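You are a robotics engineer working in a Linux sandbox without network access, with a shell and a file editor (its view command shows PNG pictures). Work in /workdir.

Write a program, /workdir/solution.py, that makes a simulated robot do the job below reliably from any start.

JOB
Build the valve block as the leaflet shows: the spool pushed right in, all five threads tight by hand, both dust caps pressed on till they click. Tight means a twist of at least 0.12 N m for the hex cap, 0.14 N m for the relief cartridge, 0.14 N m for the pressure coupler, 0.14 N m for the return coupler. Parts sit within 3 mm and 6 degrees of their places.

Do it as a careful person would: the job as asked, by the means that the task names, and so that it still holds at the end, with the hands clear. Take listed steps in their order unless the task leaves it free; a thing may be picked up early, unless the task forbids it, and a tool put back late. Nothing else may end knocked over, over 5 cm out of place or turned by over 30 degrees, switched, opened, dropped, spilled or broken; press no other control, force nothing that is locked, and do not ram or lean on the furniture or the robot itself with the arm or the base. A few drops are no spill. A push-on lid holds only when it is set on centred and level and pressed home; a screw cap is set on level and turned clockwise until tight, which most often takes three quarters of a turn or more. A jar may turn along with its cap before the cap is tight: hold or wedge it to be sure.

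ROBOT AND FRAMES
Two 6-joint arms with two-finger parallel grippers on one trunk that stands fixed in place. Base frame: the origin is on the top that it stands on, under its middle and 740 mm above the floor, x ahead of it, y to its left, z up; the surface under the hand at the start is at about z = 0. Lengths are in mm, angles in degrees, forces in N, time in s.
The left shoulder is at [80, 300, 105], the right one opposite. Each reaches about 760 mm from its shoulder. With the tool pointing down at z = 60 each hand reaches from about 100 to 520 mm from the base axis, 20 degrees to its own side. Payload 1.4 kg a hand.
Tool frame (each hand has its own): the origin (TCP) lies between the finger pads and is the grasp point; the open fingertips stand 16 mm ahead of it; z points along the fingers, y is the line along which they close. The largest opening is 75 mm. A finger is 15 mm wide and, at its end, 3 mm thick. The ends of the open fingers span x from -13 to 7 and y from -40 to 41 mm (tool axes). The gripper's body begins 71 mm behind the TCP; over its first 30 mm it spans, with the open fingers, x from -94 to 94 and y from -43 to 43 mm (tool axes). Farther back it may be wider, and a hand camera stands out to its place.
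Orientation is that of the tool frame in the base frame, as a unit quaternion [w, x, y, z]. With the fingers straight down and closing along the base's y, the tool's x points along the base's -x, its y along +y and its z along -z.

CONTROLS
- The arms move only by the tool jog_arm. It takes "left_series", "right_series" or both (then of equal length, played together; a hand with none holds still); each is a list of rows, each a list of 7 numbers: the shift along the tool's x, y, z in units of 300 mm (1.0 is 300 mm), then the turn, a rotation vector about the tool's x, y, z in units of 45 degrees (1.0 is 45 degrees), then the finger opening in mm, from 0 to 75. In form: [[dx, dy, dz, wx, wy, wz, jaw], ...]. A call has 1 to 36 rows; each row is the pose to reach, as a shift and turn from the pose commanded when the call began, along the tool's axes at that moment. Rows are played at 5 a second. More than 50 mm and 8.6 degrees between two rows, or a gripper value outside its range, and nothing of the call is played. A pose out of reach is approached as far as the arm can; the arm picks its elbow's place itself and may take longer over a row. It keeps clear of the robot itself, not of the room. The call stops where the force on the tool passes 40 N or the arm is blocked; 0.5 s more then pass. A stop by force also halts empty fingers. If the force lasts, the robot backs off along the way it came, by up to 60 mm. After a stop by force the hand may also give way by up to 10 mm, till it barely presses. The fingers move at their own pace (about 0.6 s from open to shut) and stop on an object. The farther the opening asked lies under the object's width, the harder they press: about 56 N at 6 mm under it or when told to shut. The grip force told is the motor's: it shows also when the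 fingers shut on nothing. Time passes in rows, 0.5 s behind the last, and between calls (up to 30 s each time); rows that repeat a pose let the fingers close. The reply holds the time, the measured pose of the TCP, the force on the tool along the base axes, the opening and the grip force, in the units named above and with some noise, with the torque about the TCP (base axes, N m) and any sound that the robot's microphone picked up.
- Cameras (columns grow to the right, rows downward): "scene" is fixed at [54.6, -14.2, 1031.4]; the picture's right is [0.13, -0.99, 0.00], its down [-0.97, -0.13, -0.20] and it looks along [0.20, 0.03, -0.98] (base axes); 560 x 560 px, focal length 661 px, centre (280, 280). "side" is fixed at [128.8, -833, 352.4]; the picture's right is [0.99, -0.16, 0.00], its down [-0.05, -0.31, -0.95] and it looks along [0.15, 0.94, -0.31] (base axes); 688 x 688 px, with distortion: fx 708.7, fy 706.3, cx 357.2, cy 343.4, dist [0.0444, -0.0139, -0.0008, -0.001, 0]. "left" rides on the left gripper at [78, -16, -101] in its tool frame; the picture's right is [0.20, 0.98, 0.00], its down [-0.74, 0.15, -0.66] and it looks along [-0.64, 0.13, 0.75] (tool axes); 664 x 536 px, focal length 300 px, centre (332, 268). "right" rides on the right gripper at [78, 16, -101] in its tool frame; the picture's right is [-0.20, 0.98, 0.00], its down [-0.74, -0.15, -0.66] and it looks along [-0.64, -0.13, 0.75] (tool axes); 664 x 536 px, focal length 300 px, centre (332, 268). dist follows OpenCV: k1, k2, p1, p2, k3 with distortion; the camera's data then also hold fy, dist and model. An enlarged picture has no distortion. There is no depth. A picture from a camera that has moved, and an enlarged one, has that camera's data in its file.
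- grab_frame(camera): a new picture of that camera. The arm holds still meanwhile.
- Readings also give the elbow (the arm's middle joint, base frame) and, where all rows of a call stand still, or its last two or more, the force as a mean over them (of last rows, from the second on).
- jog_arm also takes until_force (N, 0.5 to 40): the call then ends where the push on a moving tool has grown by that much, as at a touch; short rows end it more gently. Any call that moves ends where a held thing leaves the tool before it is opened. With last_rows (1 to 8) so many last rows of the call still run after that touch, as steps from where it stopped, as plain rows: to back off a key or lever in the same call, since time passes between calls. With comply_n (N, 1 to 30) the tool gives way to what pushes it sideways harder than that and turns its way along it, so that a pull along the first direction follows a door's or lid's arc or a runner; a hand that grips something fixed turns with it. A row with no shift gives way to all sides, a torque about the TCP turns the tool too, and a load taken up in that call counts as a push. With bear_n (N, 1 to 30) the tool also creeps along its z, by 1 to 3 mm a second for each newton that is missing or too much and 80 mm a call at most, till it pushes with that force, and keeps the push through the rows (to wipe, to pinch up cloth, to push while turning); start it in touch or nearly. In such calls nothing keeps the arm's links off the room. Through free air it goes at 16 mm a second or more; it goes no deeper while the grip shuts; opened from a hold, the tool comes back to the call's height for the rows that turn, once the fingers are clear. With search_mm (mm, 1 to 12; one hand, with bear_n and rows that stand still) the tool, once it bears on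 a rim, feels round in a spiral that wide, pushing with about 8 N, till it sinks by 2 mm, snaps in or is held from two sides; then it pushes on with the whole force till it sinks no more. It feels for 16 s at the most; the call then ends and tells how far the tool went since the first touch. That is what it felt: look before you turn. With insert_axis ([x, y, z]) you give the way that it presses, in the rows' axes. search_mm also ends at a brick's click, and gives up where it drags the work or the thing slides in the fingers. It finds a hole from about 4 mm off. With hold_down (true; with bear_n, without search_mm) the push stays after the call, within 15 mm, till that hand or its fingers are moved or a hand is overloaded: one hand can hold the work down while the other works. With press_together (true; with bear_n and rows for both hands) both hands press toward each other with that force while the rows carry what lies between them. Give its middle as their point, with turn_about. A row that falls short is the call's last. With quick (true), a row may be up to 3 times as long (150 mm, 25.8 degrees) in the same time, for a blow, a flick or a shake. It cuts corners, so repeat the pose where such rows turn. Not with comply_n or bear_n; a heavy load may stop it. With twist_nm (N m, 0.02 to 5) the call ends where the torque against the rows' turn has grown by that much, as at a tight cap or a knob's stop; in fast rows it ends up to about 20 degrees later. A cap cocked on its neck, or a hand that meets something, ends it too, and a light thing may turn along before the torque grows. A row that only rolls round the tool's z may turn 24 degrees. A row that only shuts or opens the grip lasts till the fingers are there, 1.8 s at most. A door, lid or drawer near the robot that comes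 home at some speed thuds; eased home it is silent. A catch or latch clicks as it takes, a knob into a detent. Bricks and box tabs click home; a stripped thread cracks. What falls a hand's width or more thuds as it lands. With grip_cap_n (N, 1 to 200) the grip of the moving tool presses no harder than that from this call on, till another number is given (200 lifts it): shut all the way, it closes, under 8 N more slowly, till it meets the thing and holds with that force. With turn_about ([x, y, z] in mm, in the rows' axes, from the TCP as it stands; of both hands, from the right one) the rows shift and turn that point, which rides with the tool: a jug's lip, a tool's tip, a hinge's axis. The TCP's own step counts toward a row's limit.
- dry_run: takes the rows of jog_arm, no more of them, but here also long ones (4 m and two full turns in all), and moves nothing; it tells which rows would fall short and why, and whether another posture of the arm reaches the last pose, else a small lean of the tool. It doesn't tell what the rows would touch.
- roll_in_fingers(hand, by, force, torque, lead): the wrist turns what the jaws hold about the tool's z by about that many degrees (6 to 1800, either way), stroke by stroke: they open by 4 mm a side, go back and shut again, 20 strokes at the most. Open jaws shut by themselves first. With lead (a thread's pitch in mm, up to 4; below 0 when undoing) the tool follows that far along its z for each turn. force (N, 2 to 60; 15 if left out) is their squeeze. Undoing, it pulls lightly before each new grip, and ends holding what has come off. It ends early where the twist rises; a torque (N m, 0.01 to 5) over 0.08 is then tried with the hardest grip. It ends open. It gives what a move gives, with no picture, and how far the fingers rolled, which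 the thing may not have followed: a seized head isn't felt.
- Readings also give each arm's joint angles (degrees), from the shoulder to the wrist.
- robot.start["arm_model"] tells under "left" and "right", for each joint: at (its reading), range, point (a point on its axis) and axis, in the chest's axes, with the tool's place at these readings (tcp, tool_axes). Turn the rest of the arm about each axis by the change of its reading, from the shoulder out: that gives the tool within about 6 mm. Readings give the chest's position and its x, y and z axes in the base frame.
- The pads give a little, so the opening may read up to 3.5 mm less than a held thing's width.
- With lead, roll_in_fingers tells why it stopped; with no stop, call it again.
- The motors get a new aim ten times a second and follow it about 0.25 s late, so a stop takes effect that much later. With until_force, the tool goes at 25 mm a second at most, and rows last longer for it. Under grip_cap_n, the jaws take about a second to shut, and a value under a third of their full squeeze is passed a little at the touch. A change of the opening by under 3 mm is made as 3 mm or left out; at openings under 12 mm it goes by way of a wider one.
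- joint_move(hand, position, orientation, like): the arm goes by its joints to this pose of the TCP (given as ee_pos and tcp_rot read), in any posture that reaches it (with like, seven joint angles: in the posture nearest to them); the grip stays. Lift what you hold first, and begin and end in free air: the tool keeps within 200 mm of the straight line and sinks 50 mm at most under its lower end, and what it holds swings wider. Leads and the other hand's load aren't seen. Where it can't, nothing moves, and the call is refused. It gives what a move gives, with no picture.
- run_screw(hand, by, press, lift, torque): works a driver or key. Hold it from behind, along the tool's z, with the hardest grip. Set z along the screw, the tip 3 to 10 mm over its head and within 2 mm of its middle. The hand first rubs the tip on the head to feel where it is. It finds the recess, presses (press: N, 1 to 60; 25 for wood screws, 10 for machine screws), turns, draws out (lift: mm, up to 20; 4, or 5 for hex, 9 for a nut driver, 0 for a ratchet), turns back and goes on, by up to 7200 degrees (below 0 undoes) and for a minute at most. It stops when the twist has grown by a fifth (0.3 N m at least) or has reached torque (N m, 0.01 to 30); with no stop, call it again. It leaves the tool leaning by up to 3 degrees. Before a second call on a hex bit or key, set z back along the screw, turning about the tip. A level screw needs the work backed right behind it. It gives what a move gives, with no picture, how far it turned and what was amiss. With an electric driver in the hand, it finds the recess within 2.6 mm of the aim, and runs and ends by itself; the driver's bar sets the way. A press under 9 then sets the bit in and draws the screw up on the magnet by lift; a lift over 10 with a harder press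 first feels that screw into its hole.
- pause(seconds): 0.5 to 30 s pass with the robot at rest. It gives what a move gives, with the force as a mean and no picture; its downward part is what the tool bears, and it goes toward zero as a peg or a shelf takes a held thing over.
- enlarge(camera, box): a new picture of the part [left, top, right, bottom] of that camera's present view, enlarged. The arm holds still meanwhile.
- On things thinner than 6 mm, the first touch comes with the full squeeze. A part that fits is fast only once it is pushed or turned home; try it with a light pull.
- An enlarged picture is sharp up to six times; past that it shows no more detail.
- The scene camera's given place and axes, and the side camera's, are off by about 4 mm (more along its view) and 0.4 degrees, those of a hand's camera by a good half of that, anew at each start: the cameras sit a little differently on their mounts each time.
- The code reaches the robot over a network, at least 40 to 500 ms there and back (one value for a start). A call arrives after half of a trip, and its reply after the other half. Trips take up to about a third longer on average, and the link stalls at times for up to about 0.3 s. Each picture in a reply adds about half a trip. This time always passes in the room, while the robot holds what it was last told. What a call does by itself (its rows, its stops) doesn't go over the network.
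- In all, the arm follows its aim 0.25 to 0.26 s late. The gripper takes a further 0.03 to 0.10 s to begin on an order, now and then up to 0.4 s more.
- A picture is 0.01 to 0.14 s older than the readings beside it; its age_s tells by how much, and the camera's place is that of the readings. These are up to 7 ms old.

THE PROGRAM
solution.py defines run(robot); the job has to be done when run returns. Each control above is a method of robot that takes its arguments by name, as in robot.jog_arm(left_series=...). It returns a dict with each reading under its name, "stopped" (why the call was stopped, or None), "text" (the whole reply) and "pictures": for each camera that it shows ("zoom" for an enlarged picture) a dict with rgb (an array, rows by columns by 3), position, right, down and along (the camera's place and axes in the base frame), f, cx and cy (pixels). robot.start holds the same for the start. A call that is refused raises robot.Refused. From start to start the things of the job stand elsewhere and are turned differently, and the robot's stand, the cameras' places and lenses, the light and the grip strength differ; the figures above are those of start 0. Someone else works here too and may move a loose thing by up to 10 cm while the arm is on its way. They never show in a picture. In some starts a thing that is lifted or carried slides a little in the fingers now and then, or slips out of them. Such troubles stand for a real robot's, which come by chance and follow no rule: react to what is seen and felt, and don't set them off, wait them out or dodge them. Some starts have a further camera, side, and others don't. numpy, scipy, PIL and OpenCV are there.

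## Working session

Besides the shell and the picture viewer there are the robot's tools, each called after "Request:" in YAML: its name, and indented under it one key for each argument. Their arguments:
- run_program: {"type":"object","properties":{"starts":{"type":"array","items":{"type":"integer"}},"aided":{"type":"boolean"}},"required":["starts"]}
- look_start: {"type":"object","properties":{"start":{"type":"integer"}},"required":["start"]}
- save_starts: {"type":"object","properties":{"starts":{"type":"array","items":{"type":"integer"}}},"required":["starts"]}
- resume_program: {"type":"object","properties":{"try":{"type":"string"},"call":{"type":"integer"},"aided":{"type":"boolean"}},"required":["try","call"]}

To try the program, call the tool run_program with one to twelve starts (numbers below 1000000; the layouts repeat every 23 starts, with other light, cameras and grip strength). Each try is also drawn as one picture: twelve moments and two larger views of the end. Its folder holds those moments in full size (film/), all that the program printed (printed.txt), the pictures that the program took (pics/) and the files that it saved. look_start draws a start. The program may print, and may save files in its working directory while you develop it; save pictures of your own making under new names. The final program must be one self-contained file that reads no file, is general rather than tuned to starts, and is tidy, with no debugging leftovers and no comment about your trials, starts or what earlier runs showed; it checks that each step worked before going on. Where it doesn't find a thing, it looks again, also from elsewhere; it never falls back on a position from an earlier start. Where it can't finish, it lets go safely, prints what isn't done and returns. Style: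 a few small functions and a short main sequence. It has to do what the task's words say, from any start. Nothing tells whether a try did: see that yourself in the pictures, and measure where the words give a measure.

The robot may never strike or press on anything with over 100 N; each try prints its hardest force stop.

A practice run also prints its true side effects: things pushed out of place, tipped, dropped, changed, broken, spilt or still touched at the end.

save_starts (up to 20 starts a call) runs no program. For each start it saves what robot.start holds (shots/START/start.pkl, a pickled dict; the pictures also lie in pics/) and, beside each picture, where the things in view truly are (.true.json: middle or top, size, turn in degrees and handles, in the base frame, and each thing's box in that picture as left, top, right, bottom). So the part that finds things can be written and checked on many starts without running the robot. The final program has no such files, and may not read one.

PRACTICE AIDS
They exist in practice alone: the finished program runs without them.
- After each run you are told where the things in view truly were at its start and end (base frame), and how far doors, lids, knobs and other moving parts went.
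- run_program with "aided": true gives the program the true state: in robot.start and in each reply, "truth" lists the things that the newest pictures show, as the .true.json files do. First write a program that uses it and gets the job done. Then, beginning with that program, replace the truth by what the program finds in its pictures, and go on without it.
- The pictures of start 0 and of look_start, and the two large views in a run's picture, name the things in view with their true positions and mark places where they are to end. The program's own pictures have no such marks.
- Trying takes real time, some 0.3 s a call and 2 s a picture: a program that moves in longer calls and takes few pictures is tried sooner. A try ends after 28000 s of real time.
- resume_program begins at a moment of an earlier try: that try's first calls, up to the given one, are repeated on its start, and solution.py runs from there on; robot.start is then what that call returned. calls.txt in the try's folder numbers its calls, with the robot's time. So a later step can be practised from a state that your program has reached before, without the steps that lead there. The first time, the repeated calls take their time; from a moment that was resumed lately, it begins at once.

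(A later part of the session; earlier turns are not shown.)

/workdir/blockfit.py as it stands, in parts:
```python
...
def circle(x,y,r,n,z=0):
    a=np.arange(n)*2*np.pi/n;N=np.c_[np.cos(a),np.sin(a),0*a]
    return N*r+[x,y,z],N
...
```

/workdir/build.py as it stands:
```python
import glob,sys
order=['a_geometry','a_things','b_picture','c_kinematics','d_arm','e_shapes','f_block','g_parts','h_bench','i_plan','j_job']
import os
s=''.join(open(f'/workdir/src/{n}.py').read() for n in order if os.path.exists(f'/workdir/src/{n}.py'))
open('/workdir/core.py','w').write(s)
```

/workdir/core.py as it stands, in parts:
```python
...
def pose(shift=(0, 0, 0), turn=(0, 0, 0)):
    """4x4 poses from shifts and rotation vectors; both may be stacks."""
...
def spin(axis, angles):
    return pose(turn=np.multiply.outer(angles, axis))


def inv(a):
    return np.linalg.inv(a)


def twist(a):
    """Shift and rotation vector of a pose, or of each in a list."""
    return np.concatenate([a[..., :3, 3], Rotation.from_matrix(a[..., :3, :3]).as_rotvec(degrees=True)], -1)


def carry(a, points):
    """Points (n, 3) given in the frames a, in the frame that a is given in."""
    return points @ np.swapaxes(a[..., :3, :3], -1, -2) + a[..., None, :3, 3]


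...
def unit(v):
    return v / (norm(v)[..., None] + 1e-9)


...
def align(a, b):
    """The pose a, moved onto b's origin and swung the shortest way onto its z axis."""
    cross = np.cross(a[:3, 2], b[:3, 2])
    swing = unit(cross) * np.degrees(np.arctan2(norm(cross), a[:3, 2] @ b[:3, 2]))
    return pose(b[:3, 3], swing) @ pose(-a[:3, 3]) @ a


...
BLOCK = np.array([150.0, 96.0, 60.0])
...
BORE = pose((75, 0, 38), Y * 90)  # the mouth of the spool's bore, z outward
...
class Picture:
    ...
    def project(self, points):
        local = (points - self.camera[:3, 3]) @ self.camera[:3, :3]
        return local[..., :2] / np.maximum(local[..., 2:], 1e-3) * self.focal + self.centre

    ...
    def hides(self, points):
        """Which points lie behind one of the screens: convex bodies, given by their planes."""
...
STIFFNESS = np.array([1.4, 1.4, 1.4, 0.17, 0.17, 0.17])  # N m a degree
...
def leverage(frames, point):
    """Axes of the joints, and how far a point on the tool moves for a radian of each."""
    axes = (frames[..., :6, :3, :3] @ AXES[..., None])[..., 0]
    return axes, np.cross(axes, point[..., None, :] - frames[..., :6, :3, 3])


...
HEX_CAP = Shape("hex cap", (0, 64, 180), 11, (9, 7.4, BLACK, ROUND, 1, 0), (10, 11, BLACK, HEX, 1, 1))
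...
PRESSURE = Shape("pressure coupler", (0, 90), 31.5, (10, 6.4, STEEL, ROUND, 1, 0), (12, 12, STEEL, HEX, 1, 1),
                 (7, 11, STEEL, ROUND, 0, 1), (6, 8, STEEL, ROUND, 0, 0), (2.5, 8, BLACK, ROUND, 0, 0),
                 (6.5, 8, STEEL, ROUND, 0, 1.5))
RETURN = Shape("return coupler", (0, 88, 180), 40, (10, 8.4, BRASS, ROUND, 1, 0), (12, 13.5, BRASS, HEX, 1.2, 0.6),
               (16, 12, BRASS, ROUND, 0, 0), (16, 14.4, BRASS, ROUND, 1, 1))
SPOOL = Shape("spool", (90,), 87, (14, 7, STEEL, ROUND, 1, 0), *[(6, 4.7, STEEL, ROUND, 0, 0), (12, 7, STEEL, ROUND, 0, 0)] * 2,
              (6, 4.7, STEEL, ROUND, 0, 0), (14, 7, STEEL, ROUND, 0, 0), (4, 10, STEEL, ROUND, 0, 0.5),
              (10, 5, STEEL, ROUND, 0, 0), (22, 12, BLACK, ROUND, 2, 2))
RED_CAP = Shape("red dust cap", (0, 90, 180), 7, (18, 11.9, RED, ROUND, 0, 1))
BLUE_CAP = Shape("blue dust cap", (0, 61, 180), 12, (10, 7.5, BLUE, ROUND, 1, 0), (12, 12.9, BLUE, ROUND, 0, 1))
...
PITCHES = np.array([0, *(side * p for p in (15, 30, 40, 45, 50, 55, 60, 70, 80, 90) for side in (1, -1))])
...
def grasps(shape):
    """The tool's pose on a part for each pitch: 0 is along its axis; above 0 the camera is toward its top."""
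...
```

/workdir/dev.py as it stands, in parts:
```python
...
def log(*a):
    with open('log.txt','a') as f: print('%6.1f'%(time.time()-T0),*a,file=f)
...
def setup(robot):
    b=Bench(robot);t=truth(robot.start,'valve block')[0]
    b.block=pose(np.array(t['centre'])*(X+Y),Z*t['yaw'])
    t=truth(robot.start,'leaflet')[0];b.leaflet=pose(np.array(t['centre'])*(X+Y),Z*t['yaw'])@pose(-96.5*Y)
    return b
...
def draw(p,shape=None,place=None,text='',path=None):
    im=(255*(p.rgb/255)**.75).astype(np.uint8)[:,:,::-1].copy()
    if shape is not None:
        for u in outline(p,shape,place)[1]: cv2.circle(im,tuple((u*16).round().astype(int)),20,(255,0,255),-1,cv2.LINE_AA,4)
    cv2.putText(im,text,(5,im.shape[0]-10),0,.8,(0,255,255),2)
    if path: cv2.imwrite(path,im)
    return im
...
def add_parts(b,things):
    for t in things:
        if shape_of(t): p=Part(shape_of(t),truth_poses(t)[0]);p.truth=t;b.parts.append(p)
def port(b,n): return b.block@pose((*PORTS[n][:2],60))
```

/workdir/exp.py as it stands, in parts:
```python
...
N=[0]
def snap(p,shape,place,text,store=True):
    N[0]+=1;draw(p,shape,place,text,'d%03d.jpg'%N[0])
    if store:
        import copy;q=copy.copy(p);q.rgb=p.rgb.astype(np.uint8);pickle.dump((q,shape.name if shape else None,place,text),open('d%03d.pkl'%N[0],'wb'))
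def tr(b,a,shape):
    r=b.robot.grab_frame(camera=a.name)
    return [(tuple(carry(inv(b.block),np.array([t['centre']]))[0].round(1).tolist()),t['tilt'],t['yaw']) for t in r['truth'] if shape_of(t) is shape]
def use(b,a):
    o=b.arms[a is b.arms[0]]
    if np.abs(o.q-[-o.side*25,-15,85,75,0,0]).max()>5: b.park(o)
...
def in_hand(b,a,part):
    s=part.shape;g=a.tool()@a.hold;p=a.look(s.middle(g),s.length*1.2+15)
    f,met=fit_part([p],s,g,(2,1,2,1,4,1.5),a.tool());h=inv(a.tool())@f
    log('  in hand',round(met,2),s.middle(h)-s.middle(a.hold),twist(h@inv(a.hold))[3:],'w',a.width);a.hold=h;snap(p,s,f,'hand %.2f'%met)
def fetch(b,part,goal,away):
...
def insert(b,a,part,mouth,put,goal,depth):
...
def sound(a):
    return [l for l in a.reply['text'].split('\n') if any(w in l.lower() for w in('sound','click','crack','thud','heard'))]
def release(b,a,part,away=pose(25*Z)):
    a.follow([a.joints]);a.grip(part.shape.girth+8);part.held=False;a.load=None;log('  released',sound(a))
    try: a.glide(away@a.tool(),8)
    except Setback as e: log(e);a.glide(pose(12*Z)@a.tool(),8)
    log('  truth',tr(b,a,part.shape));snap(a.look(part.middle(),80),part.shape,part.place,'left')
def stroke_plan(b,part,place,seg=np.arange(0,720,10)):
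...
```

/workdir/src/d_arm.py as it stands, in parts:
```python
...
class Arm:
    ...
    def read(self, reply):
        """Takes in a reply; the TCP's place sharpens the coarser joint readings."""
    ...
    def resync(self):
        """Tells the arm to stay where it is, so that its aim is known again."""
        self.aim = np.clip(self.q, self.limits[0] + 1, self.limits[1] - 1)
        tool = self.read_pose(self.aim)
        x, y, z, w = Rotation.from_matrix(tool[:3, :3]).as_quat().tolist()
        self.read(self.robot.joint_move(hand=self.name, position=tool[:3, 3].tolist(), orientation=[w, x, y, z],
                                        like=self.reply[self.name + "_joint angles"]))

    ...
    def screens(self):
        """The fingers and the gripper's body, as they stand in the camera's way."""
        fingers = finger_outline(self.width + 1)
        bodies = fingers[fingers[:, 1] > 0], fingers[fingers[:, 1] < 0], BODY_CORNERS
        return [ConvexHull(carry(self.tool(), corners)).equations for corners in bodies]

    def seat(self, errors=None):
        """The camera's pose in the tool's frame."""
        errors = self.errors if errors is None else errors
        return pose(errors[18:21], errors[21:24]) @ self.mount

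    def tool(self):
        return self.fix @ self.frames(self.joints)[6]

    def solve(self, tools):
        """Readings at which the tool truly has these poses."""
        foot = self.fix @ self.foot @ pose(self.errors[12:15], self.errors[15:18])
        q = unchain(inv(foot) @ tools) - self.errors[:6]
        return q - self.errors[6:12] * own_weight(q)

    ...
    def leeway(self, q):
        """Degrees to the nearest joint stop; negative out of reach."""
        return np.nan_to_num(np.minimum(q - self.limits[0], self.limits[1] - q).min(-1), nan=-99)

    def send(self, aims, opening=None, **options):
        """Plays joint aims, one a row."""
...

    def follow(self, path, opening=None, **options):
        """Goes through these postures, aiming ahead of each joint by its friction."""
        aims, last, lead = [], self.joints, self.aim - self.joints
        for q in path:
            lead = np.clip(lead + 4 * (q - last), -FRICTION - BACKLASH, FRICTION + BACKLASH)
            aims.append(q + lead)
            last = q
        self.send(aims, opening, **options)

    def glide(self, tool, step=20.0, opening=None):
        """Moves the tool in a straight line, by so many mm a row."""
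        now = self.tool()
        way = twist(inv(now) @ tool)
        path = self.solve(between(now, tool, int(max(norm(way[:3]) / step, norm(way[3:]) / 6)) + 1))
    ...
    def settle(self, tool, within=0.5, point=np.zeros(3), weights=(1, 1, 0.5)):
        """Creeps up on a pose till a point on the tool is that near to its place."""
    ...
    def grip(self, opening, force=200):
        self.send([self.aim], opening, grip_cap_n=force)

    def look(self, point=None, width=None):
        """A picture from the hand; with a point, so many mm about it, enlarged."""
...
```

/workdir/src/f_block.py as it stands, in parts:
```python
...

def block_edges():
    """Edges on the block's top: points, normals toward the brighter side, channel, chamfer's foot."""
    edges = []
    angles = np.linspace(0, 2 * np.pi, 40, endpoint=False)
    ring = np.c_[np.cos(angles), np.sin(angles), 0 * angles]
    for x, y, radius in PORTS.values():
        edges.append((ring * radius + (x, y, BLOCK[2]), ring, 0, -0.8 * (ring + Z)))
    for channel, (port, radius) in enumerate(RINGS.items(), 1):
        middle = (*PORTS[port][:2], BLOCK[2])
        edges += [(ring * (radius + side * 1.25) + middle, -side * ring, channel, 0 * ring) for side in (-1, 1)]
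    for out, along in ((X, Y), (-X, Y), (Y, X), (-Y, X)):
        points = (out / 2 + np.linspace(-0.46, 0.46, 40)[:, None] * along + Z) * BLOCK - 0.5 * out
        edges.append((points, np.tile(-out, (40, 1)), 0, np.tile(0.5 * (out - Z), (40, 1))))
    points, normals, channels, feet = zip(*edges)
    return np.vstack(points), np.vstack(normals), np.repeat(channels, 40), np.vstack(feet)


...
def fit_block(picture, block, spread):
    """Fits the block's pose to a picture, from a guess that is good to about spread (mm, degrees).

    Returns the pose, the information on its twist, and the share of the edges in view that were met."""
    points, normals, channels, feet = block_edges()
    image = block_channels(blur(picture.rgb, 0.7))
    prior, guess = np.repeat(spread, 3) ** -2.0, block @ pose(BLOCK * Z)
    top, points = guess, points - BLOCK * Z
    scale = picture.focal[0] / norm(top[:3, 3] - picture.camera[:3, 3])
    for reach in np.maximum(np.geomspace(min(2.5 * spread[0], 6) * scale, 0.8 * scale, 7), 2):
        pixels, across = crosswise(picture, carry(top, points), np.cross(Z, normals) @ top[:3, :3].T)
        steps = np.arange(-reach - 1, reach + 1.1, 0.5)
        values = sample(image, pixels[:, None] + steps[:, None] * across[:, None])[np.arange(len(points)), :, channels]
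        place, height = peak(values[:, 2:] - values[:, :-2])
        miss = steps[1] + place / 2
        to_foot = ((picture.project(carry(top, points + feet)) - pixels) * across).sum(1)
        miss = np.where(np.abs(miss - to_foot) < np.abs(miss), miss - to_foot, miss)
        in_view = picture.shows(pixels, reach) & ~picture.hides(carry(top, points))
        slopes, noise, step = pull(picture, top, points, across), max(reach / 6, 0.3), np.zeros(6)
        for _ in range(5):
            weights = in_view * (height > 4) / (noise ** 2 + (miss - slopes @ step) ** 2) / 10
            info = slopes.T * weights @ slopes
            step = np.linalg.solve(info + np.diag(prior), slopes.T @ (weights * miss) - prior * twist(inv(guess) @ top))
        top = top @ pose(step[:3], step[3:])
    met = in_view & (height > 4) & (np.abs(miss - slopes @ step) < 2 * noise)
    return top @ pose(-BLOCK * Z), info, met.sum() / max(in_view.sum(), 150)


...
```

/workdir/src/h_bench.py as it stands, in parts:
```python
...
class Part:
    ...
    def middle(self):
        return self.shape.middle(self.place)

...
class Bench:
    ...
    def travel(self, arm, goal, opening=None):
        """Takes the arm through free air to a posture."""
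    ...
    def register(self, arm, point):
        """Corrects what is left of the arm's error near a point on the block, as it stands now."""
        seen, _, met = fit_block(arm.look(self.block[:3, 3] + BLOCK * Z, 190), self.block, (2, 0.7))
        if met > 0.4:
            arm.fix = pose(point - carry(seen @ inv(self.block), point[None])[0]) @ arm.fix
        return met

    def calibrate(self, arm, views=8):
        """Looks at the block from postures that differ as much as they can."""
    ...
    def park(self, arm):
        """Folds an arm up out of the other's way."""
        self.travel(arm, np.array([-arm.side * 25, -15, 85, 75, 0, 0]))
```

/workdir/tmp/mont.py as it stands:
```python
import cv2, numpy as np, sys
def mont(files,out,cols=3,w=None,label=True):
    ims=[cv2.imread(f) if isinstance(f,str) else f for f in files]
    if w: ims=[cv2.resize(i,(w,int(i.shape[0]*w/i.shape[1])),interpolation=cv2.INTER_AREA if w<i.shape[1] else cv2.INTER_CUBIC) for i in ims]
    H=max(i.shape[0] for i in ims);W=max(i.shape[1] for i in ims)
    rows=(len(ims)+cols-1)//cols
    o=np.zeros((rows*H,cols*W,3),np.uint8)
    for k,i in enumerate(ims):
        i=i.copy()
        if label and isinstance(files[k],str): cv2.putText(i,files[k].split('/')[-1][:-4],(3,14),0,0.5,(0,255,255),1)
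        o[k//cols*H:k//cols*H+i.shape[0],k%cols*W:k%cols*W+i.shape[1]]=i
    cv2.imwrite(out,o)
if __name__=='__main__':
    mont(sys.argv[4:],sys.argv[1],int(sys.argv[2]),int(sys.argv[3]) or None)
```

```bash
cd /workdir; cat > tmp/L <<'E'
#!/bin/bash
sed 's/  */ /g; s/\[ /[/g; s/ \]/]/g; s/ \[\]//; s/^ //' /workdir/runs/$1/log.txt | cut -c1-${2:-150}
E
chmod +x tmp/L; tmp/L 011_start1; tmp/L 011_start22;  tmp/L 011_start13 | head -30
```

```text
89.9 spool right 55 23.345822839666504
95.1 pre 0.74 [-0.75 0.25 -0.14]
102.6 grip 22.9 26.2
106.8 in hand 0.29 [0.94 -0.51 -0.58] [0.21 0.08 0.42] w 22.9
111.1 reg 0.41 [-0.78 0.1 -0.9]
112.7 in hand 0.55 [-1.06 -1.01 1.32] [-0.08 0. -0.54] w 22.9
115.7 above [-0.16 -0.09 1.72 -0.13 -0.01 -0.]
117.5 down 0.0 [0.7 -1.09 -0.64 0.22 -0.06 0.] [3.6, 1.0, -0.2]
119.5 down 10.0 [7.32 -1.09 -2.94 0.91 -2.13 0.] [1.2, -4.6, 0.2]
137.2 press 78 [-10.49 4.48 23.44 2.01 13.28 4.03] [1.6, -16.0, 7.8]
152.1 press 82 [-11.04 4.9 23.84 2.01 14.44 4.37] [2.0, -13.7, 7.6]
155.5 released
158.2 truth [((117.0, 0.0, 33.0), 96, 146.0)]
164.8 pressure coupler left 55 30.78494660157976
173.6 pre 0.16 [0.36 -0.13 -0.17]
180.0 grip 15.2 27.5
183.3 in hand 0.4 [-0.45 0.06 -0.88] [-0.06 -0.36 -0.08] w 15.2
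193.9 reg 0.75 [-1.37 -0.24 -0.04]
195.6 in hand 0.66 [0.1 -0.26 -0.24] [-0.19 2.02 -0.53] w 15.2
199.1 above [0.13 0.03 0.87 0.01 0.12 0.]
201.0 down 0.0 [0.02 0.2 -2.35 0.15 0.21 0.] [-0.4, -1.9, 0.0]
202.6 down 3.0 [-0.4 0.51 -2.78 0.06 0.23 0.] [-2.0, -1.0, 0.5]
204.8 down 6.0 [0.97 -0.61 -3.12 -0.6 -0.65 0.] [-0.6, -0.3, 2.2]
207.3 down 9.0 [1.31 -0.69 -3.54 -0.73 -0.68 0.] [4.8, 2.1, 5.1]
211.4 released
214.0 truth [((-30.0, 29.0, 78.0), 0, -29.0)]
215.3 strokes left 0 270 180
232.2 t 0 180 15 lag [-0.55 0.22 0.47] 0.07 15.2
252.3 t 1 180 15 lag [-0.44 -0.06 0.67] 0.1 15.2
273.0 t 2 180 15 lag [-0.36 -0.24 0.46] 0.1 15.2
293.0 t 3 180 15 lag [-0.47 0.06 0.86] 0.0 15.2
313.0 t 4 180 15 lag [-0.28 0.25 0.85] 0.06 15.2
332.4 t 5 180 15 lag [-0.28 0.06 0.65] 0.12 15.2
352.0 t 6 180 15 lag [0.16 0.04 0.65] 0.08 15.2
370.8 t 7 180 15 lag [-0.3 -0.15 0.85] 0.12 15.2
385.1 t 8 30 15 lag [-0.11 0.03 0.97] 0.17 15.2
386.7 t 8 45 15 lag [0.07 0.1 0.88] 0.19 15.2
391.0 t 8 75 15 lag [0.32 -0.14 1.1] 0.14 15.2
396.6 t 8 120 15 lag [-0.9 0.49 1.16] 0.17 15.2
398.4 t 8 135 15 lag [-0.33 0.09 0.93] 0.17 15.2
402.2 t 8 165 15 lag [-1.07 -0.35 1.14] 0.16 15.2
404.1 t 8 180 15 lag [-0.27 0.04 0.85] 0.19 15.2
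415.9 z -10 seen 0.67 [0.42 -0.16 -10.64] truth [((-30.0, 29.0, 72.0), 0, -15.0)]
420.2 t 9 15 30 lag [-0.15 0.21 1.24] 0.16 14.9
422.4 t 9 30 30 lag [-0.18 -0.11 1.38] 0.29 14.9
424.5 t 9 45 30 lag [0.07 0.14 1.08] 0.15 14.9
426.3 t 9 60 30 lag [-0. 0.29 1.07] 0.18 14.9
428.4 t 9 75 30 lag [-0.49 0.11 1.3] 0.16 14.9
430.8 t 9 90 30 lag [-0.08 -0.33 0.87] 0.17 14.9
432.8 t 9 105 30 lag [-0.5 -0.31 1.27] 0.19 14.9
434.8 t 9 120 30 lag [-0.5 -0.27 1.45] 0.18 14.9
444.6 z -10 seen 0.5 [-0.19 -0.16 -11.76] truth [((-30.0, 29.0, 72.0), 0, -20.0)]
453.8 red dust cap left 15 8.774480446731543
457.4 pre 0.73 [0.29 2.22 0.52]
461.6 grip 22.9 28.1
465.4 in hand 0.77 [-0.71 0.04 -1.] [-0.16 -0.55 -0.17] w 22.9
484.3 reg 0.68 [-0.29 -0.39 -0.01]
486.1 in hand 0.76 [0.02 -0.02 -0.06] [-0.02 0.06 0.05] w 22.9
499.0 above [0.65 -0.02 2.96 0.25 0.02 -0.]
500.8 down 0.0 [0.03 -0.06 -0.35 -0.06 -0.21 0.] [1.6, -2.6, 1.6]
503.8 down 10.0 [0.28 0.54 -10.15 -0.15 0.11 0.] [0.2, 0.2, 1.2]
507.0 down 20.0 [0.45 1.08 -13.84 1.02 0.43 -0.] [0.4, -2.2, 5.1]
513.3 press 23 [-3.7 0.82 13.89 -0.63 1.05 0.36] [-2.1, -3.1, 7.7]
518.4 press 27 [-3.79 0.61 14.27 -0.89 1.05 0.09] [-2.2, -1.4, 9.0]
524.6 press 31 [-3.97 0.46 14.95 -0.91 1.05 0.08] [-2.7, 0.2, 8.8] ['heard: snap']
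531.8 press 35 [-3.57 0.01 15.61 -1.19 1.33 0.23] [-3.3, -3.4, 12.0]
539.4 press 39 [-3.76 -0.05 16.11 -1.59 1.61 0.16] [-4.5, -3.1, 16.1]
548.4 press 43 [-3.74 -0.16 16.42 -1.86 1.81 -0.13] [-9.2, 1.5, 14.9]
558.6 press 47 [-3.95 -0.17 16.69 -2.04 2.1 0.07] [-6.3, -1.9, 16.6]
569.3 press 51 [-4.31 -0.43 17.26 -2.43 2.48 0.17] [-7.5, -2.2, 20.8]
574.4 released
577.1 truth [((-30.0, 29.0, 88.0), 0, 84.0)]
85.1 return coupler left 0 inf
85.1 SETBACK no grasp
92.5 blue dust cap left 15 15.150549647269678
97.8 pre 0.44 [0.63 0.17 -0.04]
100.7 grip 24.4 26.7
104.5 in hand 0.46 [0.4 0.79 -0.58] [0.23 0.11 0.15] w 24.4
118.1 reg 0.75 [0.25 -0.03 0.1]
119.8 in hand 0.49 [0.11 -0.07 -0.55] [0.08 -0.76 0.03] w 24.4
123.8 above [0. 0.64 3.07 0.13 -0.32 0.]
126.0 down 0.0 [-0.81 -0.45 -0.15 -0.04 0. -0.] [1.0, 0.2, -0.3]
127.5 down 3.0 [-0.53 -0.34 -4.24 -0.08 0.31 -0.] [0.7, -2.4, 2.0]
128.8 down 6.0 [-0.32 -0.61 -5.54 -0.06 0.27 0.] [0.5, -0.6, 1.3]
130.4 down 9.0 [-0.52 -0.69 -9.16 0.01 0.17 0.] [0.0, -3.2, -0.2]
131.7 down 12.0 [-0.69 -0.02 -12.14 0. -0.02 0.] [0.0, -0.3, 1.2]
133.8 down 15.0 [-0.84 -0.08 -15.8 -0.16 0.25 0.] [-0.2, 0.2, 1.8]
136.7 press 18 [-5.54 -1.09 18.64 0.24 -0.21 0.19] [1.3, -1.7, 0.5]
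138.1 press 22 [-7.22 -1.5 21.86 0.31 -0. -0.16] [0.0, 0.1, -0.5]
139.7 press 26 [-8.41 -1.31 26.09 0.3 0. 0.34] [-1.8, 0.1, 0.6]
141.1 press 30 [-8.87 -1.4 30.36 0.39 -0.15 0.18] [0.5, -0.7, 0.6]
143.1 press 34 [-9.57 -1.47 32.87 0.24 -0.13 0.03] [0.1, -1.1, 1.5]
144.7 press 38 [-10.85 -1.87 37.46 0.56 -0.19 -0.17] [0.8, 0.3, 0.9]
146.3 press 42 [-11.51 -1.33 39.67 0.31 0. -0.06] [2.0, -0.2, -0.5]
148.1 press 46 [-13.71 -1.06 44.52 0.11 0.05 0.05] [0.6, -0.1, 1.8]
151.1 released
153.6 truth [((30.0, 30.0, 61.0), 0, 171.0)]
81.9 spool right 55 23.470871692450064
86.4 pre 0.71 [0.53 0.62 0.14]
89.5 grip 23.1 26.7
92.6 in hand 0.45 [-0.28 -0.08 -0.14] [0.14 0.77 0.52] w 23.1
97.5 reg 0.44 [-0.45 -0.08 -1.23]
98.7 in hand 0.52 [0.34 -0.22 0.11] [0.11 0.5 0.19] w 23.1
108.2 above [-0.13 -0. 2.15 -0.09 -0.18 0.]
109.2 down 0.0 [0.75 -0.78 -0.34 -0.05 -0.21 -0.] [0.2, -1.3, -0.7]
111.0 down 10.0 [7.38 -1.67 -2.76 0.31 -1.67 0.] [-1.7, -3.2, -1.4]
127.8 press 78 [5.05 14.72 25.7 0.15 16.24 7.09] [-1.9, -16.9, 1.4]
144.0 press 82 [4.7 16.79 25.81 -0.06 17.36 8.07] [-1.2, -18.5, 1.3]
146.8 released
149.7 truth [((128.0, -12.0, 14.0), 92, 163.0)]
154.7 pressure coupler right 50 31.299733909122345
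157.8 pre 0.69 [1.34 0.18 0.29]
160.6 grip 15.2 26.9
163.5 in hand 0.77 [-0.29 0.65 -0.5] [0.36 -0.37 1.09] w 15.2
171.8 reg 0.73 [-0.83 -0.86 0.28]
172.7 in hand 0.75 [0.25 0.08 -0.27] [0.04 0.2 -0.11] w 15.2
175.3 above [-0.34 -0.39 1.14 -0.23 -0.2 0.]
176.5 down 0.0 [-0.58 -0.34 -0.48 -0.08 0.41 0.] [1.4, -0.3, -1.8]
177.9 down 3.0 [-0.67 -0.97 -2.7 -0.13 0.23 0.] [0.7, 0.8, 2.1]
179.8 down 6.0 [-0.32 0.03 -3.27 0.42 0.47 0.] [-2.7, 3.5, 3.7]
181.7 down 9.0 [0.02 0.4 -3.53 0.62 0.43 0.] [-3.0, 0.3, 2.7]
184.4 released
186.6 truth [((-30.0, 29.0, 78.0), 0, 80.0)]
187.5 strokes left 0 20 180
206.4 t 0 180 15 lag [-0.28 -0.4 0.59] 0.1 15.4
224.0 t 1 180 15 lag [-0.17 -0.2 0.8] 0.03 15.2
241.3 t 2 180 15 lag [-0.23 -0.31 0.79] 0.05 15.2
```

```bash
cd /workdir; ls runs/011_start1 | head -50 | tr '\n' ' '; python3 tmp/mont.py tmp/m1.png 3 640 runs/011_start1/d00[345].jpg runs/011_start13/d00[345].jpg; tmp/L 011_start13 | tail -22; grep -n -i -m3 snap -r runs/011_start1/calls.txt; sed -n '60,64p' runs/011_start1/calls.txt | cut -c1-300
```

```text
calls.txt d001.jpg d001.pkl d002.jpg d002.pkl d003.jpg d003.pkl d004.jpg d004.pkl d005.jpg d005.pkl d006.jpg d006.pkl d007.jpg d007.pkl d008.jpg d008.pkl d009.jpg d009.pkl d010.jpg d010.pkl d011.jpg d011.pkl d012.jpg d012.pkl d013.jpg d013.pkl d014.jpg d014.pkl d015.jpg d015.pkl d016.jpg d016.pkl d017.jpg d017.pkl d018.jpg d018.pkl d019.jpg d019.pkl film film.png log.txt pics printed.txt solution.py 179.8 down 6.0 [-0.32 0.03 -3.27 0.42 0.47 0.] [-2.7, 3.5, 3.7]
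181.7 down 9.0 [0.02 0.4 -3.53 0.62 0.43 0.] [-3.0, 0.3, 2.7]
184.4 released
186.6 truth [((-30.0, 29.0, 78.0), 0, 80.0)]
187.5 strokes left 0 20 180
206.4 t 0 180 15 lag [-0.28 -0.4 0.59] 0.1 15.4
224.0 t 1 180 15 lag [-0.17 -0.2 0.8] 0.03 15.2
241.3 t 2 180 15 lag [-0.23 -0.31 0.79] 0.05 15.2
260.5 t 3 180 15 lag [-0.17 -0.28 0.58] 0.07 15.2
279.6 t 4 180 15 lag [-0.38 -0.31 0.69] 0.08 15.4
297.9 t 5 180 15 lag [-0.11 -0.5 0.48] 0.08 15.2
317.1 t 6 180 15 lag [0.03 -0.39 0.57] 0.07 15.2
335.8 t 7 180 15 lag [-0.06 -0.21 1.08] 0.17 15.2
346.8 t 8 15 30 lag [0.3 -0.01 1.41] 0.21 15.0
348.8 t 8 30 30 lag [0.02 -0.19 1.27] 0.2 15.0
352.1 t 8 60 30 lag [0.35 -0.07 1.19] 0.2 15.0
353.7 t 8 75 30 lag [0.18 -0.59 1.4] 0.24 15.0
355.5 t 8 90 30 lag [0.02 -0.36 0.85] 0.15 15.0
357.1 t 8 105 30 lag [-0.12 -0.54 1.51] 0.18 15.0
364.9 z -10.0 seen 0.31 [0.01 -0.06 -11.39] truth [((-30.0, 29.0, 72.0), 0, 90.0)]
372.6 red dust cap left 0 inf
372.6 SETBACK no grasp
60 116.9 s jog_arm
61 120.5 s jog_arm
62 128.6 s jog_arm
63 130.7 s jog_arm
64 131.9 s jog_arm
```

View /workdir/tmp/m1.png

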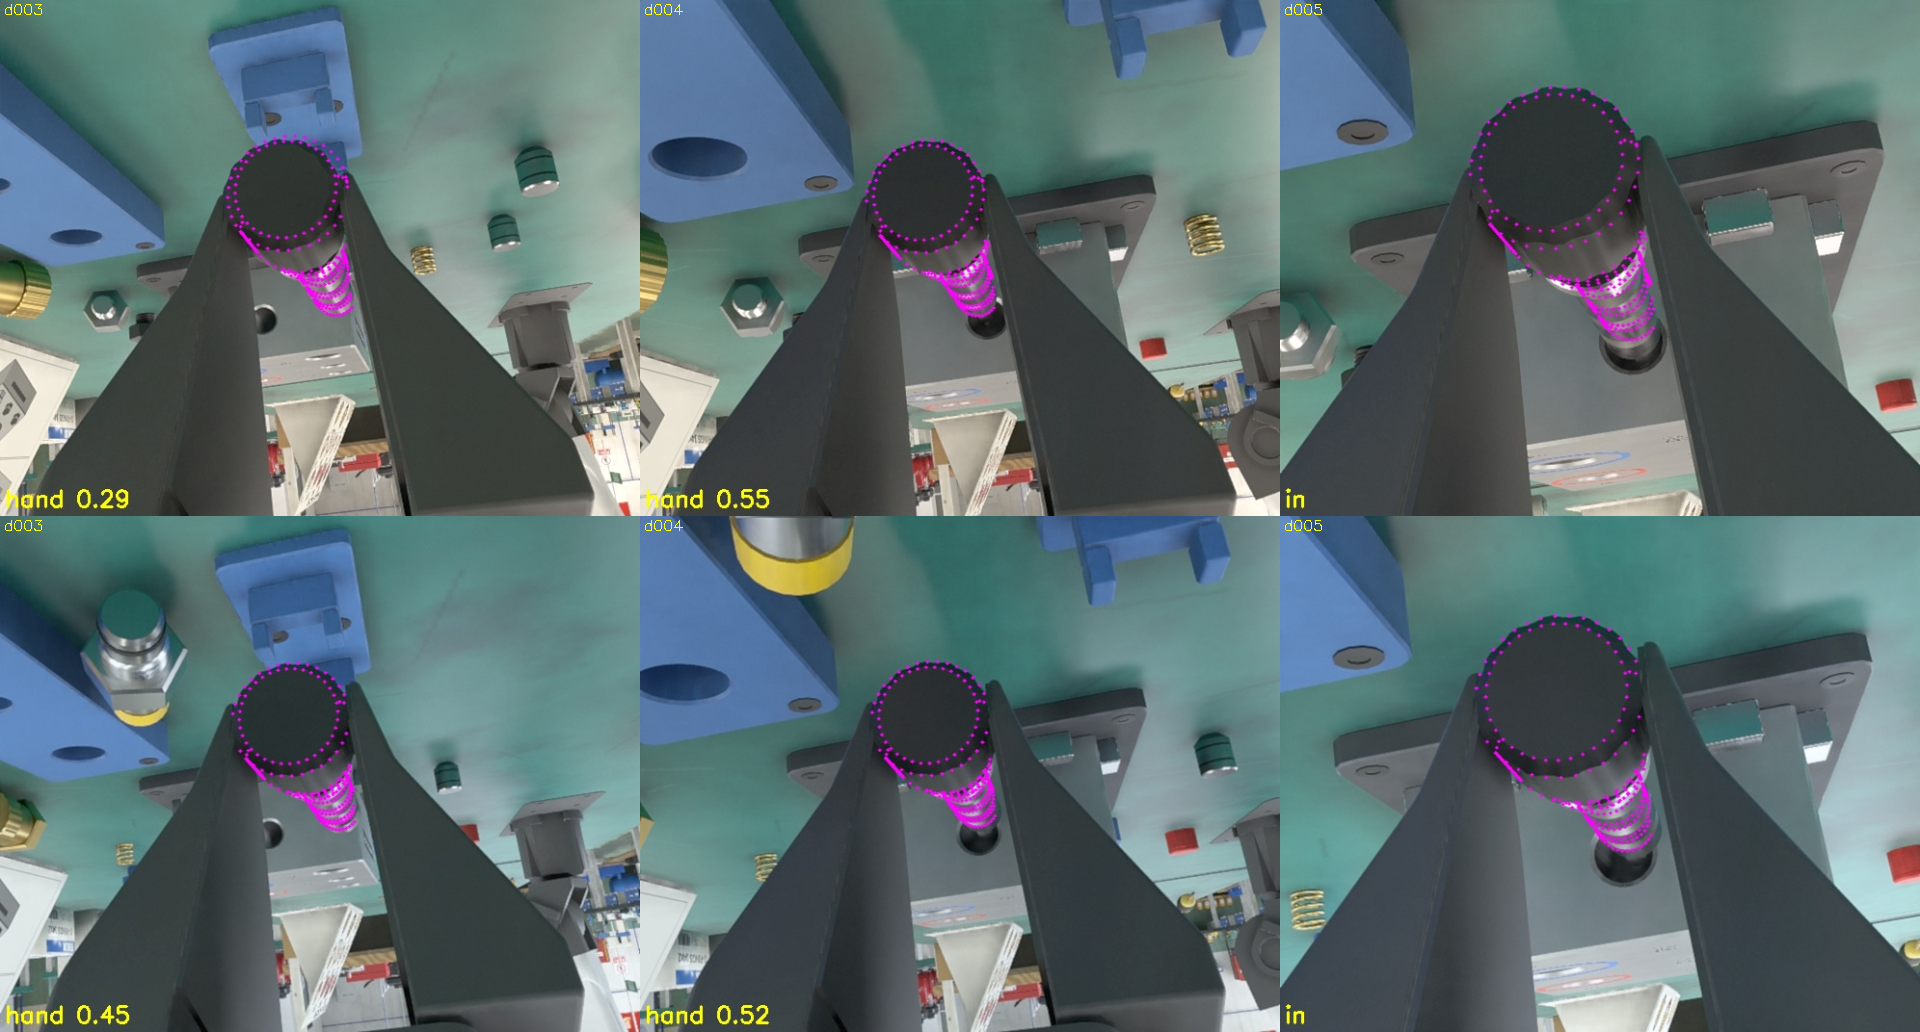

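```bash
cd /workdir; python3 - <<'E'
s=open('/workdir/src/d_arm.py').read()
s=s.replace('''    def follow(self, path, opening=None, **options):
        """Goes through these postures, aiming ahead of each joint by its friction."""
''','''    def follow(self, path, opening=None, push=np.zeros(3), **options):
        """Goes through these postures, aiming ahead of each joint by its friction.

        A push (N) at the TCP takes a further lead, as the joints are springs."""
''').replace('''self.aim - self.joints
        for q in path:''','''self.aim - self.strained - self.joints
        for q in path:''').replace('''            last = q
        self.send(aims, opening, **options)
''','''            last = q
        frames = self.frames(np.array(path))
        strained = leverage(frames, frames[:, 6, :3, 3])[1] @ push / 1000 / STIFFNESS
        share = np.minimum(np.arange(1, len(path) + 1) / min(len(path), 3), 1)[:, None]
        aims, self.strained = aims + share * strained + (1 - share) * self.strained, strained[-1]
        self.send(aims, opening, **options)
''').replace('''        self.aim = np.clip(self.q, self.limits[0] + 1, self.limits[1] - 1)
''','''        self.aim, self.strained = np.clip(self.q, self.limits[0] + 1, self.limits[1] - 1), np.zeros(6)
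''').replace('''        return [ConvexHull(carry(self.tool(), corners)).equations for corners in bodies]''','''        return [ConvexHull(carry(self.tool(), corners)).equations for corners in bodies]''')
open('/workdir/src/d_arm.py','w').write(s)
s=open('/workdir/src/f_block.py').read()
s=s.replace('''def block_edges():
    """Edges on the block's top: points, normals toward the brighter side, channel, chamfer's foot."""''','''def block_edges(eye):
    """Edges on the block that face the eye: points, tangents (brighter on their right), channel, chamfer's foot."""''')
s=s.replace('''    points, normals, channels, feet = zip(*edges)
    return np.vstack(points), np.vstack(normals), np.repeat(channels, 40), np.vstack(feet)''','''    edges = [(points, np.cross(Z, normals), channel, feet) for points, normals, channel, feet in edges]
    if unit(eye - BORE[:3, 3])[0] > 0.6:
        turn = BORE[:3, :3].T
        edges += [(carry(BORE, 8.3 * ring), np.cross(Z, ring) @ turn, 0, -0.8 * (ring + Z) @ turn)] * 2
    points, tangents, channels, feet = zip(*edges)
    return np.vstack(points), np.vstack(tangents), np.repeat(channels, 40), np.vstack(feet)''')
s=s.replace("points, normals, channels, feet = block_edges()","points, tangents, channels, feet = block_edges((inv(block) @ picture.camera)[:3, 3])").replace("np.cross(Z, normals) @ top[:3, :3].T)","tangents @ top[:3, :3].T)")
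open('/workdir/src/f_block.py','w').write(s)
s=open('/workdir/src/h_bench.py').read()
s=s.replace('''        seen, _, met = fit_block(arm.look(self.block[:3, 3] + BLOCK * Z, 190), self.block, (2, 0.7))
''','''        picture = arm.look(point, 130)
        if arm.load is not None:
            picture.screens.append(ConvexHull(carry(arm.tool(), arm.load)).equations)
        seen, _, met = fit_block(picture, self.block, (2, 0.7))
        self.last = picture, seen
''').replace("if met > 0.4:\n            arm.fix","if met > 0.3:\n            arm.fix")
open('/workdir/src/h_bench.py','w').write(s)
E
python3 build.py
cat >> exp.py <<'E'
def snap_block(b):
    p,seen=b.last;im=draw(p);pts=carry(seen,block_edges((inv(seen)@p.camera)[:3,3])[0])
    for u in p.project(pts[~p.hides(pts)]): cv2.circle(im,tuple((u*16).round().astype(int)),20,(255,0,255),-1,cv2.LINE_AA,4)
    N[0]+=1;cv2.imwrite('d%03d.jpg'%N[0],im)
def insert2(b,a,part,mouth,put,goal,depth,hardest,wide=2.0):
    s=part.shape;out=mouth[:3,2]
    hover=pose(mouth[:3,3]+out*8-goal[:3,3])@put
    b.travel(a,a.solve(hover));met=b.register(a,mouth[:3,3]);snap_block(b);log('  reg',round(met,2),a.fix[:3,3]);in_hand(b,a,part)
    at=align(a.tool()@a.hold,mouth)@inv(a.hold)
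    where=lambda:twist(inv(mouth)@align(mouth,a.tool()@a.hold)@pose(inv(align(mouth,a.tool()@a.hold))[:3,:3]@np.zeros(3)))
    a.glide(pose(out*2.5)@at,4);a.settle(pose(out*2.5)@at,.7,a.hold[:3,3],1-.7*np.abs(out));log('  above',where())
    force,stride,amp=0,4,0
    for n in range(40):
        before=-where()[2]
        if before>depth or force>hardest: break
        t=np.linspace(0,1,17 if amp else 7)[1:,None];ring=np.sin(np.pi*t)**.5*amp*(np.cos(4*np.pi*t)*mouth[:3,0]+np.sin(4*np.pi*t)*mouth[:3,1])
        a.follow(a.solve(pose(ring-out*(before+np.minimum(t*(4 if amp else 1),1)*stride))@at),push=-out*force)
        gain=-where()[2]-before;log('  feed F',force,'stride',round(stride,1),'amp',amp,where()[:5],a.reply[a.name+'_force'],sound(a))
        stride=float(np.clip(1.5*gain,1.5,10))
        if gain<1: force+=1 if force<4 else 2;amp=min(amp+1.5,5) if -where()[2]<wide else 1.5
        else: amp=0
    part.place=a.tool()@a.hold;snap(a.look(part.middle(),s.length*1.2+15),s,part.place,'in');return at
def screw3(b,part,mouth,seat,twists):
    s=part.shape;a,k,a0,span=stroke_plan(b,part,align(part.place,mouth)@pose((inv(mouth)@part.place)[2,3]*Z));log('  strokes',a.name,PITCHES[k],a0,span)
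    use(b,a);G=grasps(s)[k];frame=align(part.place,mouth);z=(inv(mouth)@part.place)[2,3]
    if s.flats: a0=np.ceil(a0/60)*60;span=120
    T=lambda ang,z:frame@pose(z*Z)@spin(Z,-ang)@G
    b.travel(a,a.solve(T(a0,z+20)) if a.leeway(a.solve(T(a0,z+20)))>0 else a.solve(T(a0,z+12)),s.girth+12);b.register(a,mouth[:3,3])
    a.glide(T(a0,z),8);a.settle(T(a0,z),1)
    ang=lambda:-twist(inv(frame)@align(a.tool()@inv(G),mouth)@spin(Z,a0+90))[5]+90
    for n in range(22):
        a.grip(0,20);stop=None
        try: a.follow(a.solve(np.array([T(a0+d,z-1.5-1.5*d/360) for d in np.linspace(0,span,int(span/7.4)+1)[1:]])),twist_nm=.06)
        except Setback as e: stop=str(e)
        d=ang();log('   t',n,round(d,1),round(z,1),(a.aim-a.q)[5].round(2),a.reply[a.name+'_ft_torque'][2],a.width,sound(a),stop);z=max(z-1.5*d/360,-seat)
        if z<-seat+.5 and (stop or n>15 or hit): break
        hit=z<=-seat
        a.follow([a.joints]);a.grip(s.widest*2+8);a.follow(a.solve(np.array([T(a0+x,z) for x in np.linspace(d,0,int(abs(d)/7.4)+2)])))
    for tw in twists:
        d=ang()
        if d>span-25:
            back=60*int(d/60);a.grip(s.widest*2+8);a.follow(a.solve(np.array([T(a0+x,z) for x in np.linspace(d,d-back,int(back/7.4)+2)])));d-=back
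        a.grip(0,200);stop=None;d=ang();r0=a.reply[a.name+'_ft_torque'][2]
        try: a.follow(a.solve(np.array([T(a0+d+x,z) for x in np.arange(1,31)])),twist_nm=tw)
        except Setback as e: stop=str(e)
        log('   twist',tw,round(d,1),round(ang(),1),(a.aim-a.q)[5].round(2),r0,a.reply[a.name+'_ft_torque'][2],a.width,a.reply[a.name+'_finger_force'],sound(a),stop,tr(b,a,s)[0]);a.follow([a.joints])
    a.grip(s.widest*2+8);part.place=frame@pose(z*Z);a.glide(pose(12*Z)@a.tool(),8)
E
cat > solution.py <<'E'
import sys; sys.path.insert(0,'/workdir')
from exp import *
def run(robot):
    b=setup(robot);add_parts(b,robot.start['truth'])
    for a in b.arms: b.park(a)
    for a in b.arms: b.calibrate(a);b.park(a)
    get=lambda s:[p for p in b.parts if p.shape is s and not hasattr(p,'done')][0]
    y=b.block[1,3]
    jobs=[(SPOOL,0,71,20),(HEX_CAP,'CV1',2,3,9)] if y>100 else [(SPOOL,0,71,20),(RETURN,'T',4,3,10),(BLUE_CAP,'T',11,22)] if y>0 else [(SPOOL,0,71,20),(PRESSURE,'P',4,3,10)]
    for s,n,depth,hardest,*seat in jobs:
        p=get(s);p.done=1;mouth=port(b,n) if n else b.block@BORE
        if s in (RED_CAP,BLUE_CAP): p.host=last;mouth=mouth@pose((last.shape.length-10)*Z)
        goal=mouth@pose(-depth*Z);last=p
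        try:
            a,put=fetch(b,p,goal,pose((depth+8)*mouth[:3,2]));at=insert2(b,a,p,mouth,put,goal,depth,hardest,1.2 if s is HEX_CAP else 2.5)
            release(b,a,p)
            if seat: screw3(b,p,mouth,seat[0],(.1,.15,.2,.25,.3,.4,.6,.9,1.3,2,3) if s is not RETURN else (.1,.15,.2,.25,.3))
        except Setback as e: log('SETBACK',e)
E
```

```text
(no output)
```

Request:
run_program:
  starts: [16,13,11]
  aided: true

```text
start 16: the program ran to its end; ended at 473 s after 288 calls; force stops 0; side effects: none; picture: runs/012_start16/film.png
truly, at the start (base frame, mm): poppet middle [360.0, 236.0, 9.0], turned 105.0 degrees; poppet spring middle [328.0, 370.0, 8.0], turned -51.0 degrees; poppet middle [206.0, 29.0, 9.0], turned 54.0 degrees; poppet spring middle [78.0, 483.0, 8.0], turned 166.0 degrees; control spool middle [175.0, -68.0, 23.0], turned 180.0 degrees; hex cap middle [344.0, 328.0, 10.0], turned -44.0 degrees; hex cap middle [317.0, 479.0, 10.0], turned 98.0 degrees; relief cartridge middle [70.0, 81.0, 13.0], turned 9.0 degrees; pressure coupler middle [421.0, -18.0, 12.0], turned -154.0 degrees; return coupler middle [369.0, 129.0, 14.0], turned -11.0 degrees; dust cap middle [16.0, 443.0, 9.0], turned 172.0 degrees; dust cap middle [230.0, 612.0, 11.0], turned -88.0 degrees; leaflet middle [525.0, 239.0, 133.0], turned -94.0 degrees; valve block middle [225.0, 180.0, 34.0], turned -90.0 degrees; carton middle [645.0, -330.0, 55.0], turned -89.0 degrees; seal box middle [653.0, 595.0, 30.0], turned -100.0 degrees
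truly, at the end (base frame, mm): poppet middle [360.0, 236.0, 9.0], turned 105.0 degrees; poppet spring middle [328.0, 370.0, 8.0], turned -51.0 degrees; poppet middle [206.0, 29.0, 9.0], turned 54.0 degrees; poppet spring middle [78.0, 483.0, 8.0], turned 166.0 degrees; control spool middle [225.0, 122.0, 38.0], turned 180.0 degrees; hex cap middle [197.0, 232.0, 62.0], turned -130.0 degrees; hex cap middle [317.0, 479.0, 10.0], turned 98.0 degrees; relief cartridge middle [70.0, 81.0, 13.0], turned 9.0 degrees; pressure coupler middle [421.0, -18.0, 12.0], turned -154.0 degrees; return coupler middle [369.0, 129.0, 14.0], turned -11.0 degrees; dust cap middle [16.0, 443.0, 9.0], turned 172.0 degrees; dust cap middle [230.0, 612.0, 11.0], turned -88.0 degrees; valve block middle [225.0, 180.0, 34.0], turned -90.0 degrees; leaflet middle [525.0, 239.0, 133.0], turned -94.0 degrees; carton middle [645.0, -330.0, 55.0], turned -89.0 degrees; carton middle [495.0, -730.0, 55.0], turned -91.0 degrees

start 13: the program ran to its end; ended at 410 s after 189 calls; force stops 0; side effects: none; picture: runs/012_start13/film.png
truly, at the start (base frame, mm): poppet middle [339.0, 133.0, 9.0], turned 144.0 degrees; poppet spring middle [355.0, 411.0, 8.0], turned 99.0 degrees; poppet middle [172.0, 15.0, 9.0], turned -168.0 degrees; poppet spring middle [423.0, 109.0, 8.0], turned 107.0 degrees; control spool middle [225.0, -218.0, 23.0], turned 180.0 degrees; hex cap middle [395.0, 217.0, 10.0], turned 30.0 degrees; hex cap middle [406.0, 160.0, 10.0], turned -148.0 degrees; relief cartridge middle [276.0, -217.0, 13.0], turned 160.0 degrees; pressure coupler middle [404.0, -149.0, 12.0], turned -1.0 degrees; return coupler middle [413.0, -67.0, 14.0], turned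 -8.0 degrees; dust cap middle [141.0, 283.0, 9.0], turned -2.0 degrees; dust cap middle [461.0, 221.0, 11.0], turned -122.0 degrees; valve block middle [275.0, 30.0, 34.0], turned -90.0 degrees; leaflet middle [582.0, -40.0, 133.0], turned -96.0 degrees; seal box middle [703.0, 445.0, 30.0], turned -100.0 degrees; carton middle [695.0, -480.0, 55.0], turned -89.0 degrees
truly, at the end (base frame, mm): poppet middle [339.0, 133.0, 9.0], turned 144.0 degrees; poppet spring middle [355.0, 411.0, 8.0], turned 99.0 degrees; poppet middle [172.0, 15.0, 9.0], turned -168.0 degrees; poppet spring middle [423.0, 109.0, 8.0], turned 107.0 degrees; control spool middle [275.0, -28.0, 38.0], turned -180.0 degrees; hex cap middle [395.0, 217.0, 10.0], turned 30.0 degrees; hex cap middle [406.0, 160.0, 10.0], turned -148.0 degrees; relief cartridge middle [276.0, -217.0, 13.0], turned 160.0 degrees; pressure coupler middle [404.0, -149.0, 12.0], turned -1.0 degrees; return coupler middle [416.0, -84.0, 14.0], turned -5.0 degrees; dust cap middle [141.0, 283.0, 9.0], turned -2.0 degrees; dust cap middle [303.0, -1.0, 69.0], turned 131.0 degrees; valve block middle [275.0, 30.0, 34.0], turned -90.0 degrees; leaflet middle [582.0, -40.0, 133.0], turned -96.0 degrees

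start 11: the program ran to its end; ended at 440 s after 200 calls; force stops 0; side effects: none; picture: runs/012_start11/film.png
truly, at the start (base frame, mm): poppet middle [206.0, 29.0, 9.0], turned -92.0 degrees; poppet spring middle [161.0, 15.0, 8.0], turned 3.0 degrees; poppet middle [136.0, -27.0, 9.0], turned -83.0 degrees; poppet spring middle [265.0, -216.0, 8.0], turned -24.0 degrees; control spool middle [225.0, -318.0, 23.0], turned 180.0 degrees; hex cap middle [354.0, 257.0, 10.0], turned 83.0 degrees; hex cap middle [383.0, -40.0, 10.0], turned 173.0 degrees; relief cartridge middle [158.0, -75.0, 13.0], turned 164.0 degrees; pressure coupler middle [423.0, -372.0, 12.0], turned -141.0 degrees; return coupler middle [421.0, -178.0, 14.0], turned 2.0 degrees; dust cap middle [123.0, 157.0, 9.0], turned -85.0 degrees; dust cap middle [135.0, 207.0, 11.0], turned -33.0 degrees; valve block middle [275.0, -70.0, 34.0], turned -90.0 degrees; leaflet middle [586.0, -58.0, 133.0], turned -90.0 degrees; seal box middle [703.0, 345.0, 30.0], turned -100.0 degrees; seal box middle [695.0, 480.0, 30.0], turned -94.0 degrees
truly, at the end (base frame, mm): poppet middle [206.0, 29.0, 9.0], turned -92.0 degrees; poppet spring middle [161.0, 15.0, 8.0], turned 3.0 degrees; poppet middle [136.0, -27.0, 9.0], turned -83.0 degrees; poppet spring middle [265.0, -216.0, 8.0], turned -24.0 degrees; control spool middle [275.0, -128.0, 38.0], turned 180.0 degrees; hex cap middle [354.0, 257.0, 10.0], turned 83.0 degrees; hex cap middle [383.0, -40.0, 10.0], turned 173.0 degrees; relief cartridge middle [158.0, -75.0, 13.0], turned 164.0 degrees; pressure coupler middle [304.0, -40.0, 72.0], turned 70.0 degrees; return coupler middle [421.0, -178.0, 14.0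], turned 2.0 degrees; dust cap middle [123.0, 157.0, 9.0], turned -85.0 degrees; dust cap middle [135.0, 207.0, 11.0], turned -33.0 degrees; valve block middle [275.0, -70.0, 34.0], turned -90.0 degrees; leaflet middle [586.0, -58.0, 133.0], turned -90.0 degrees
```

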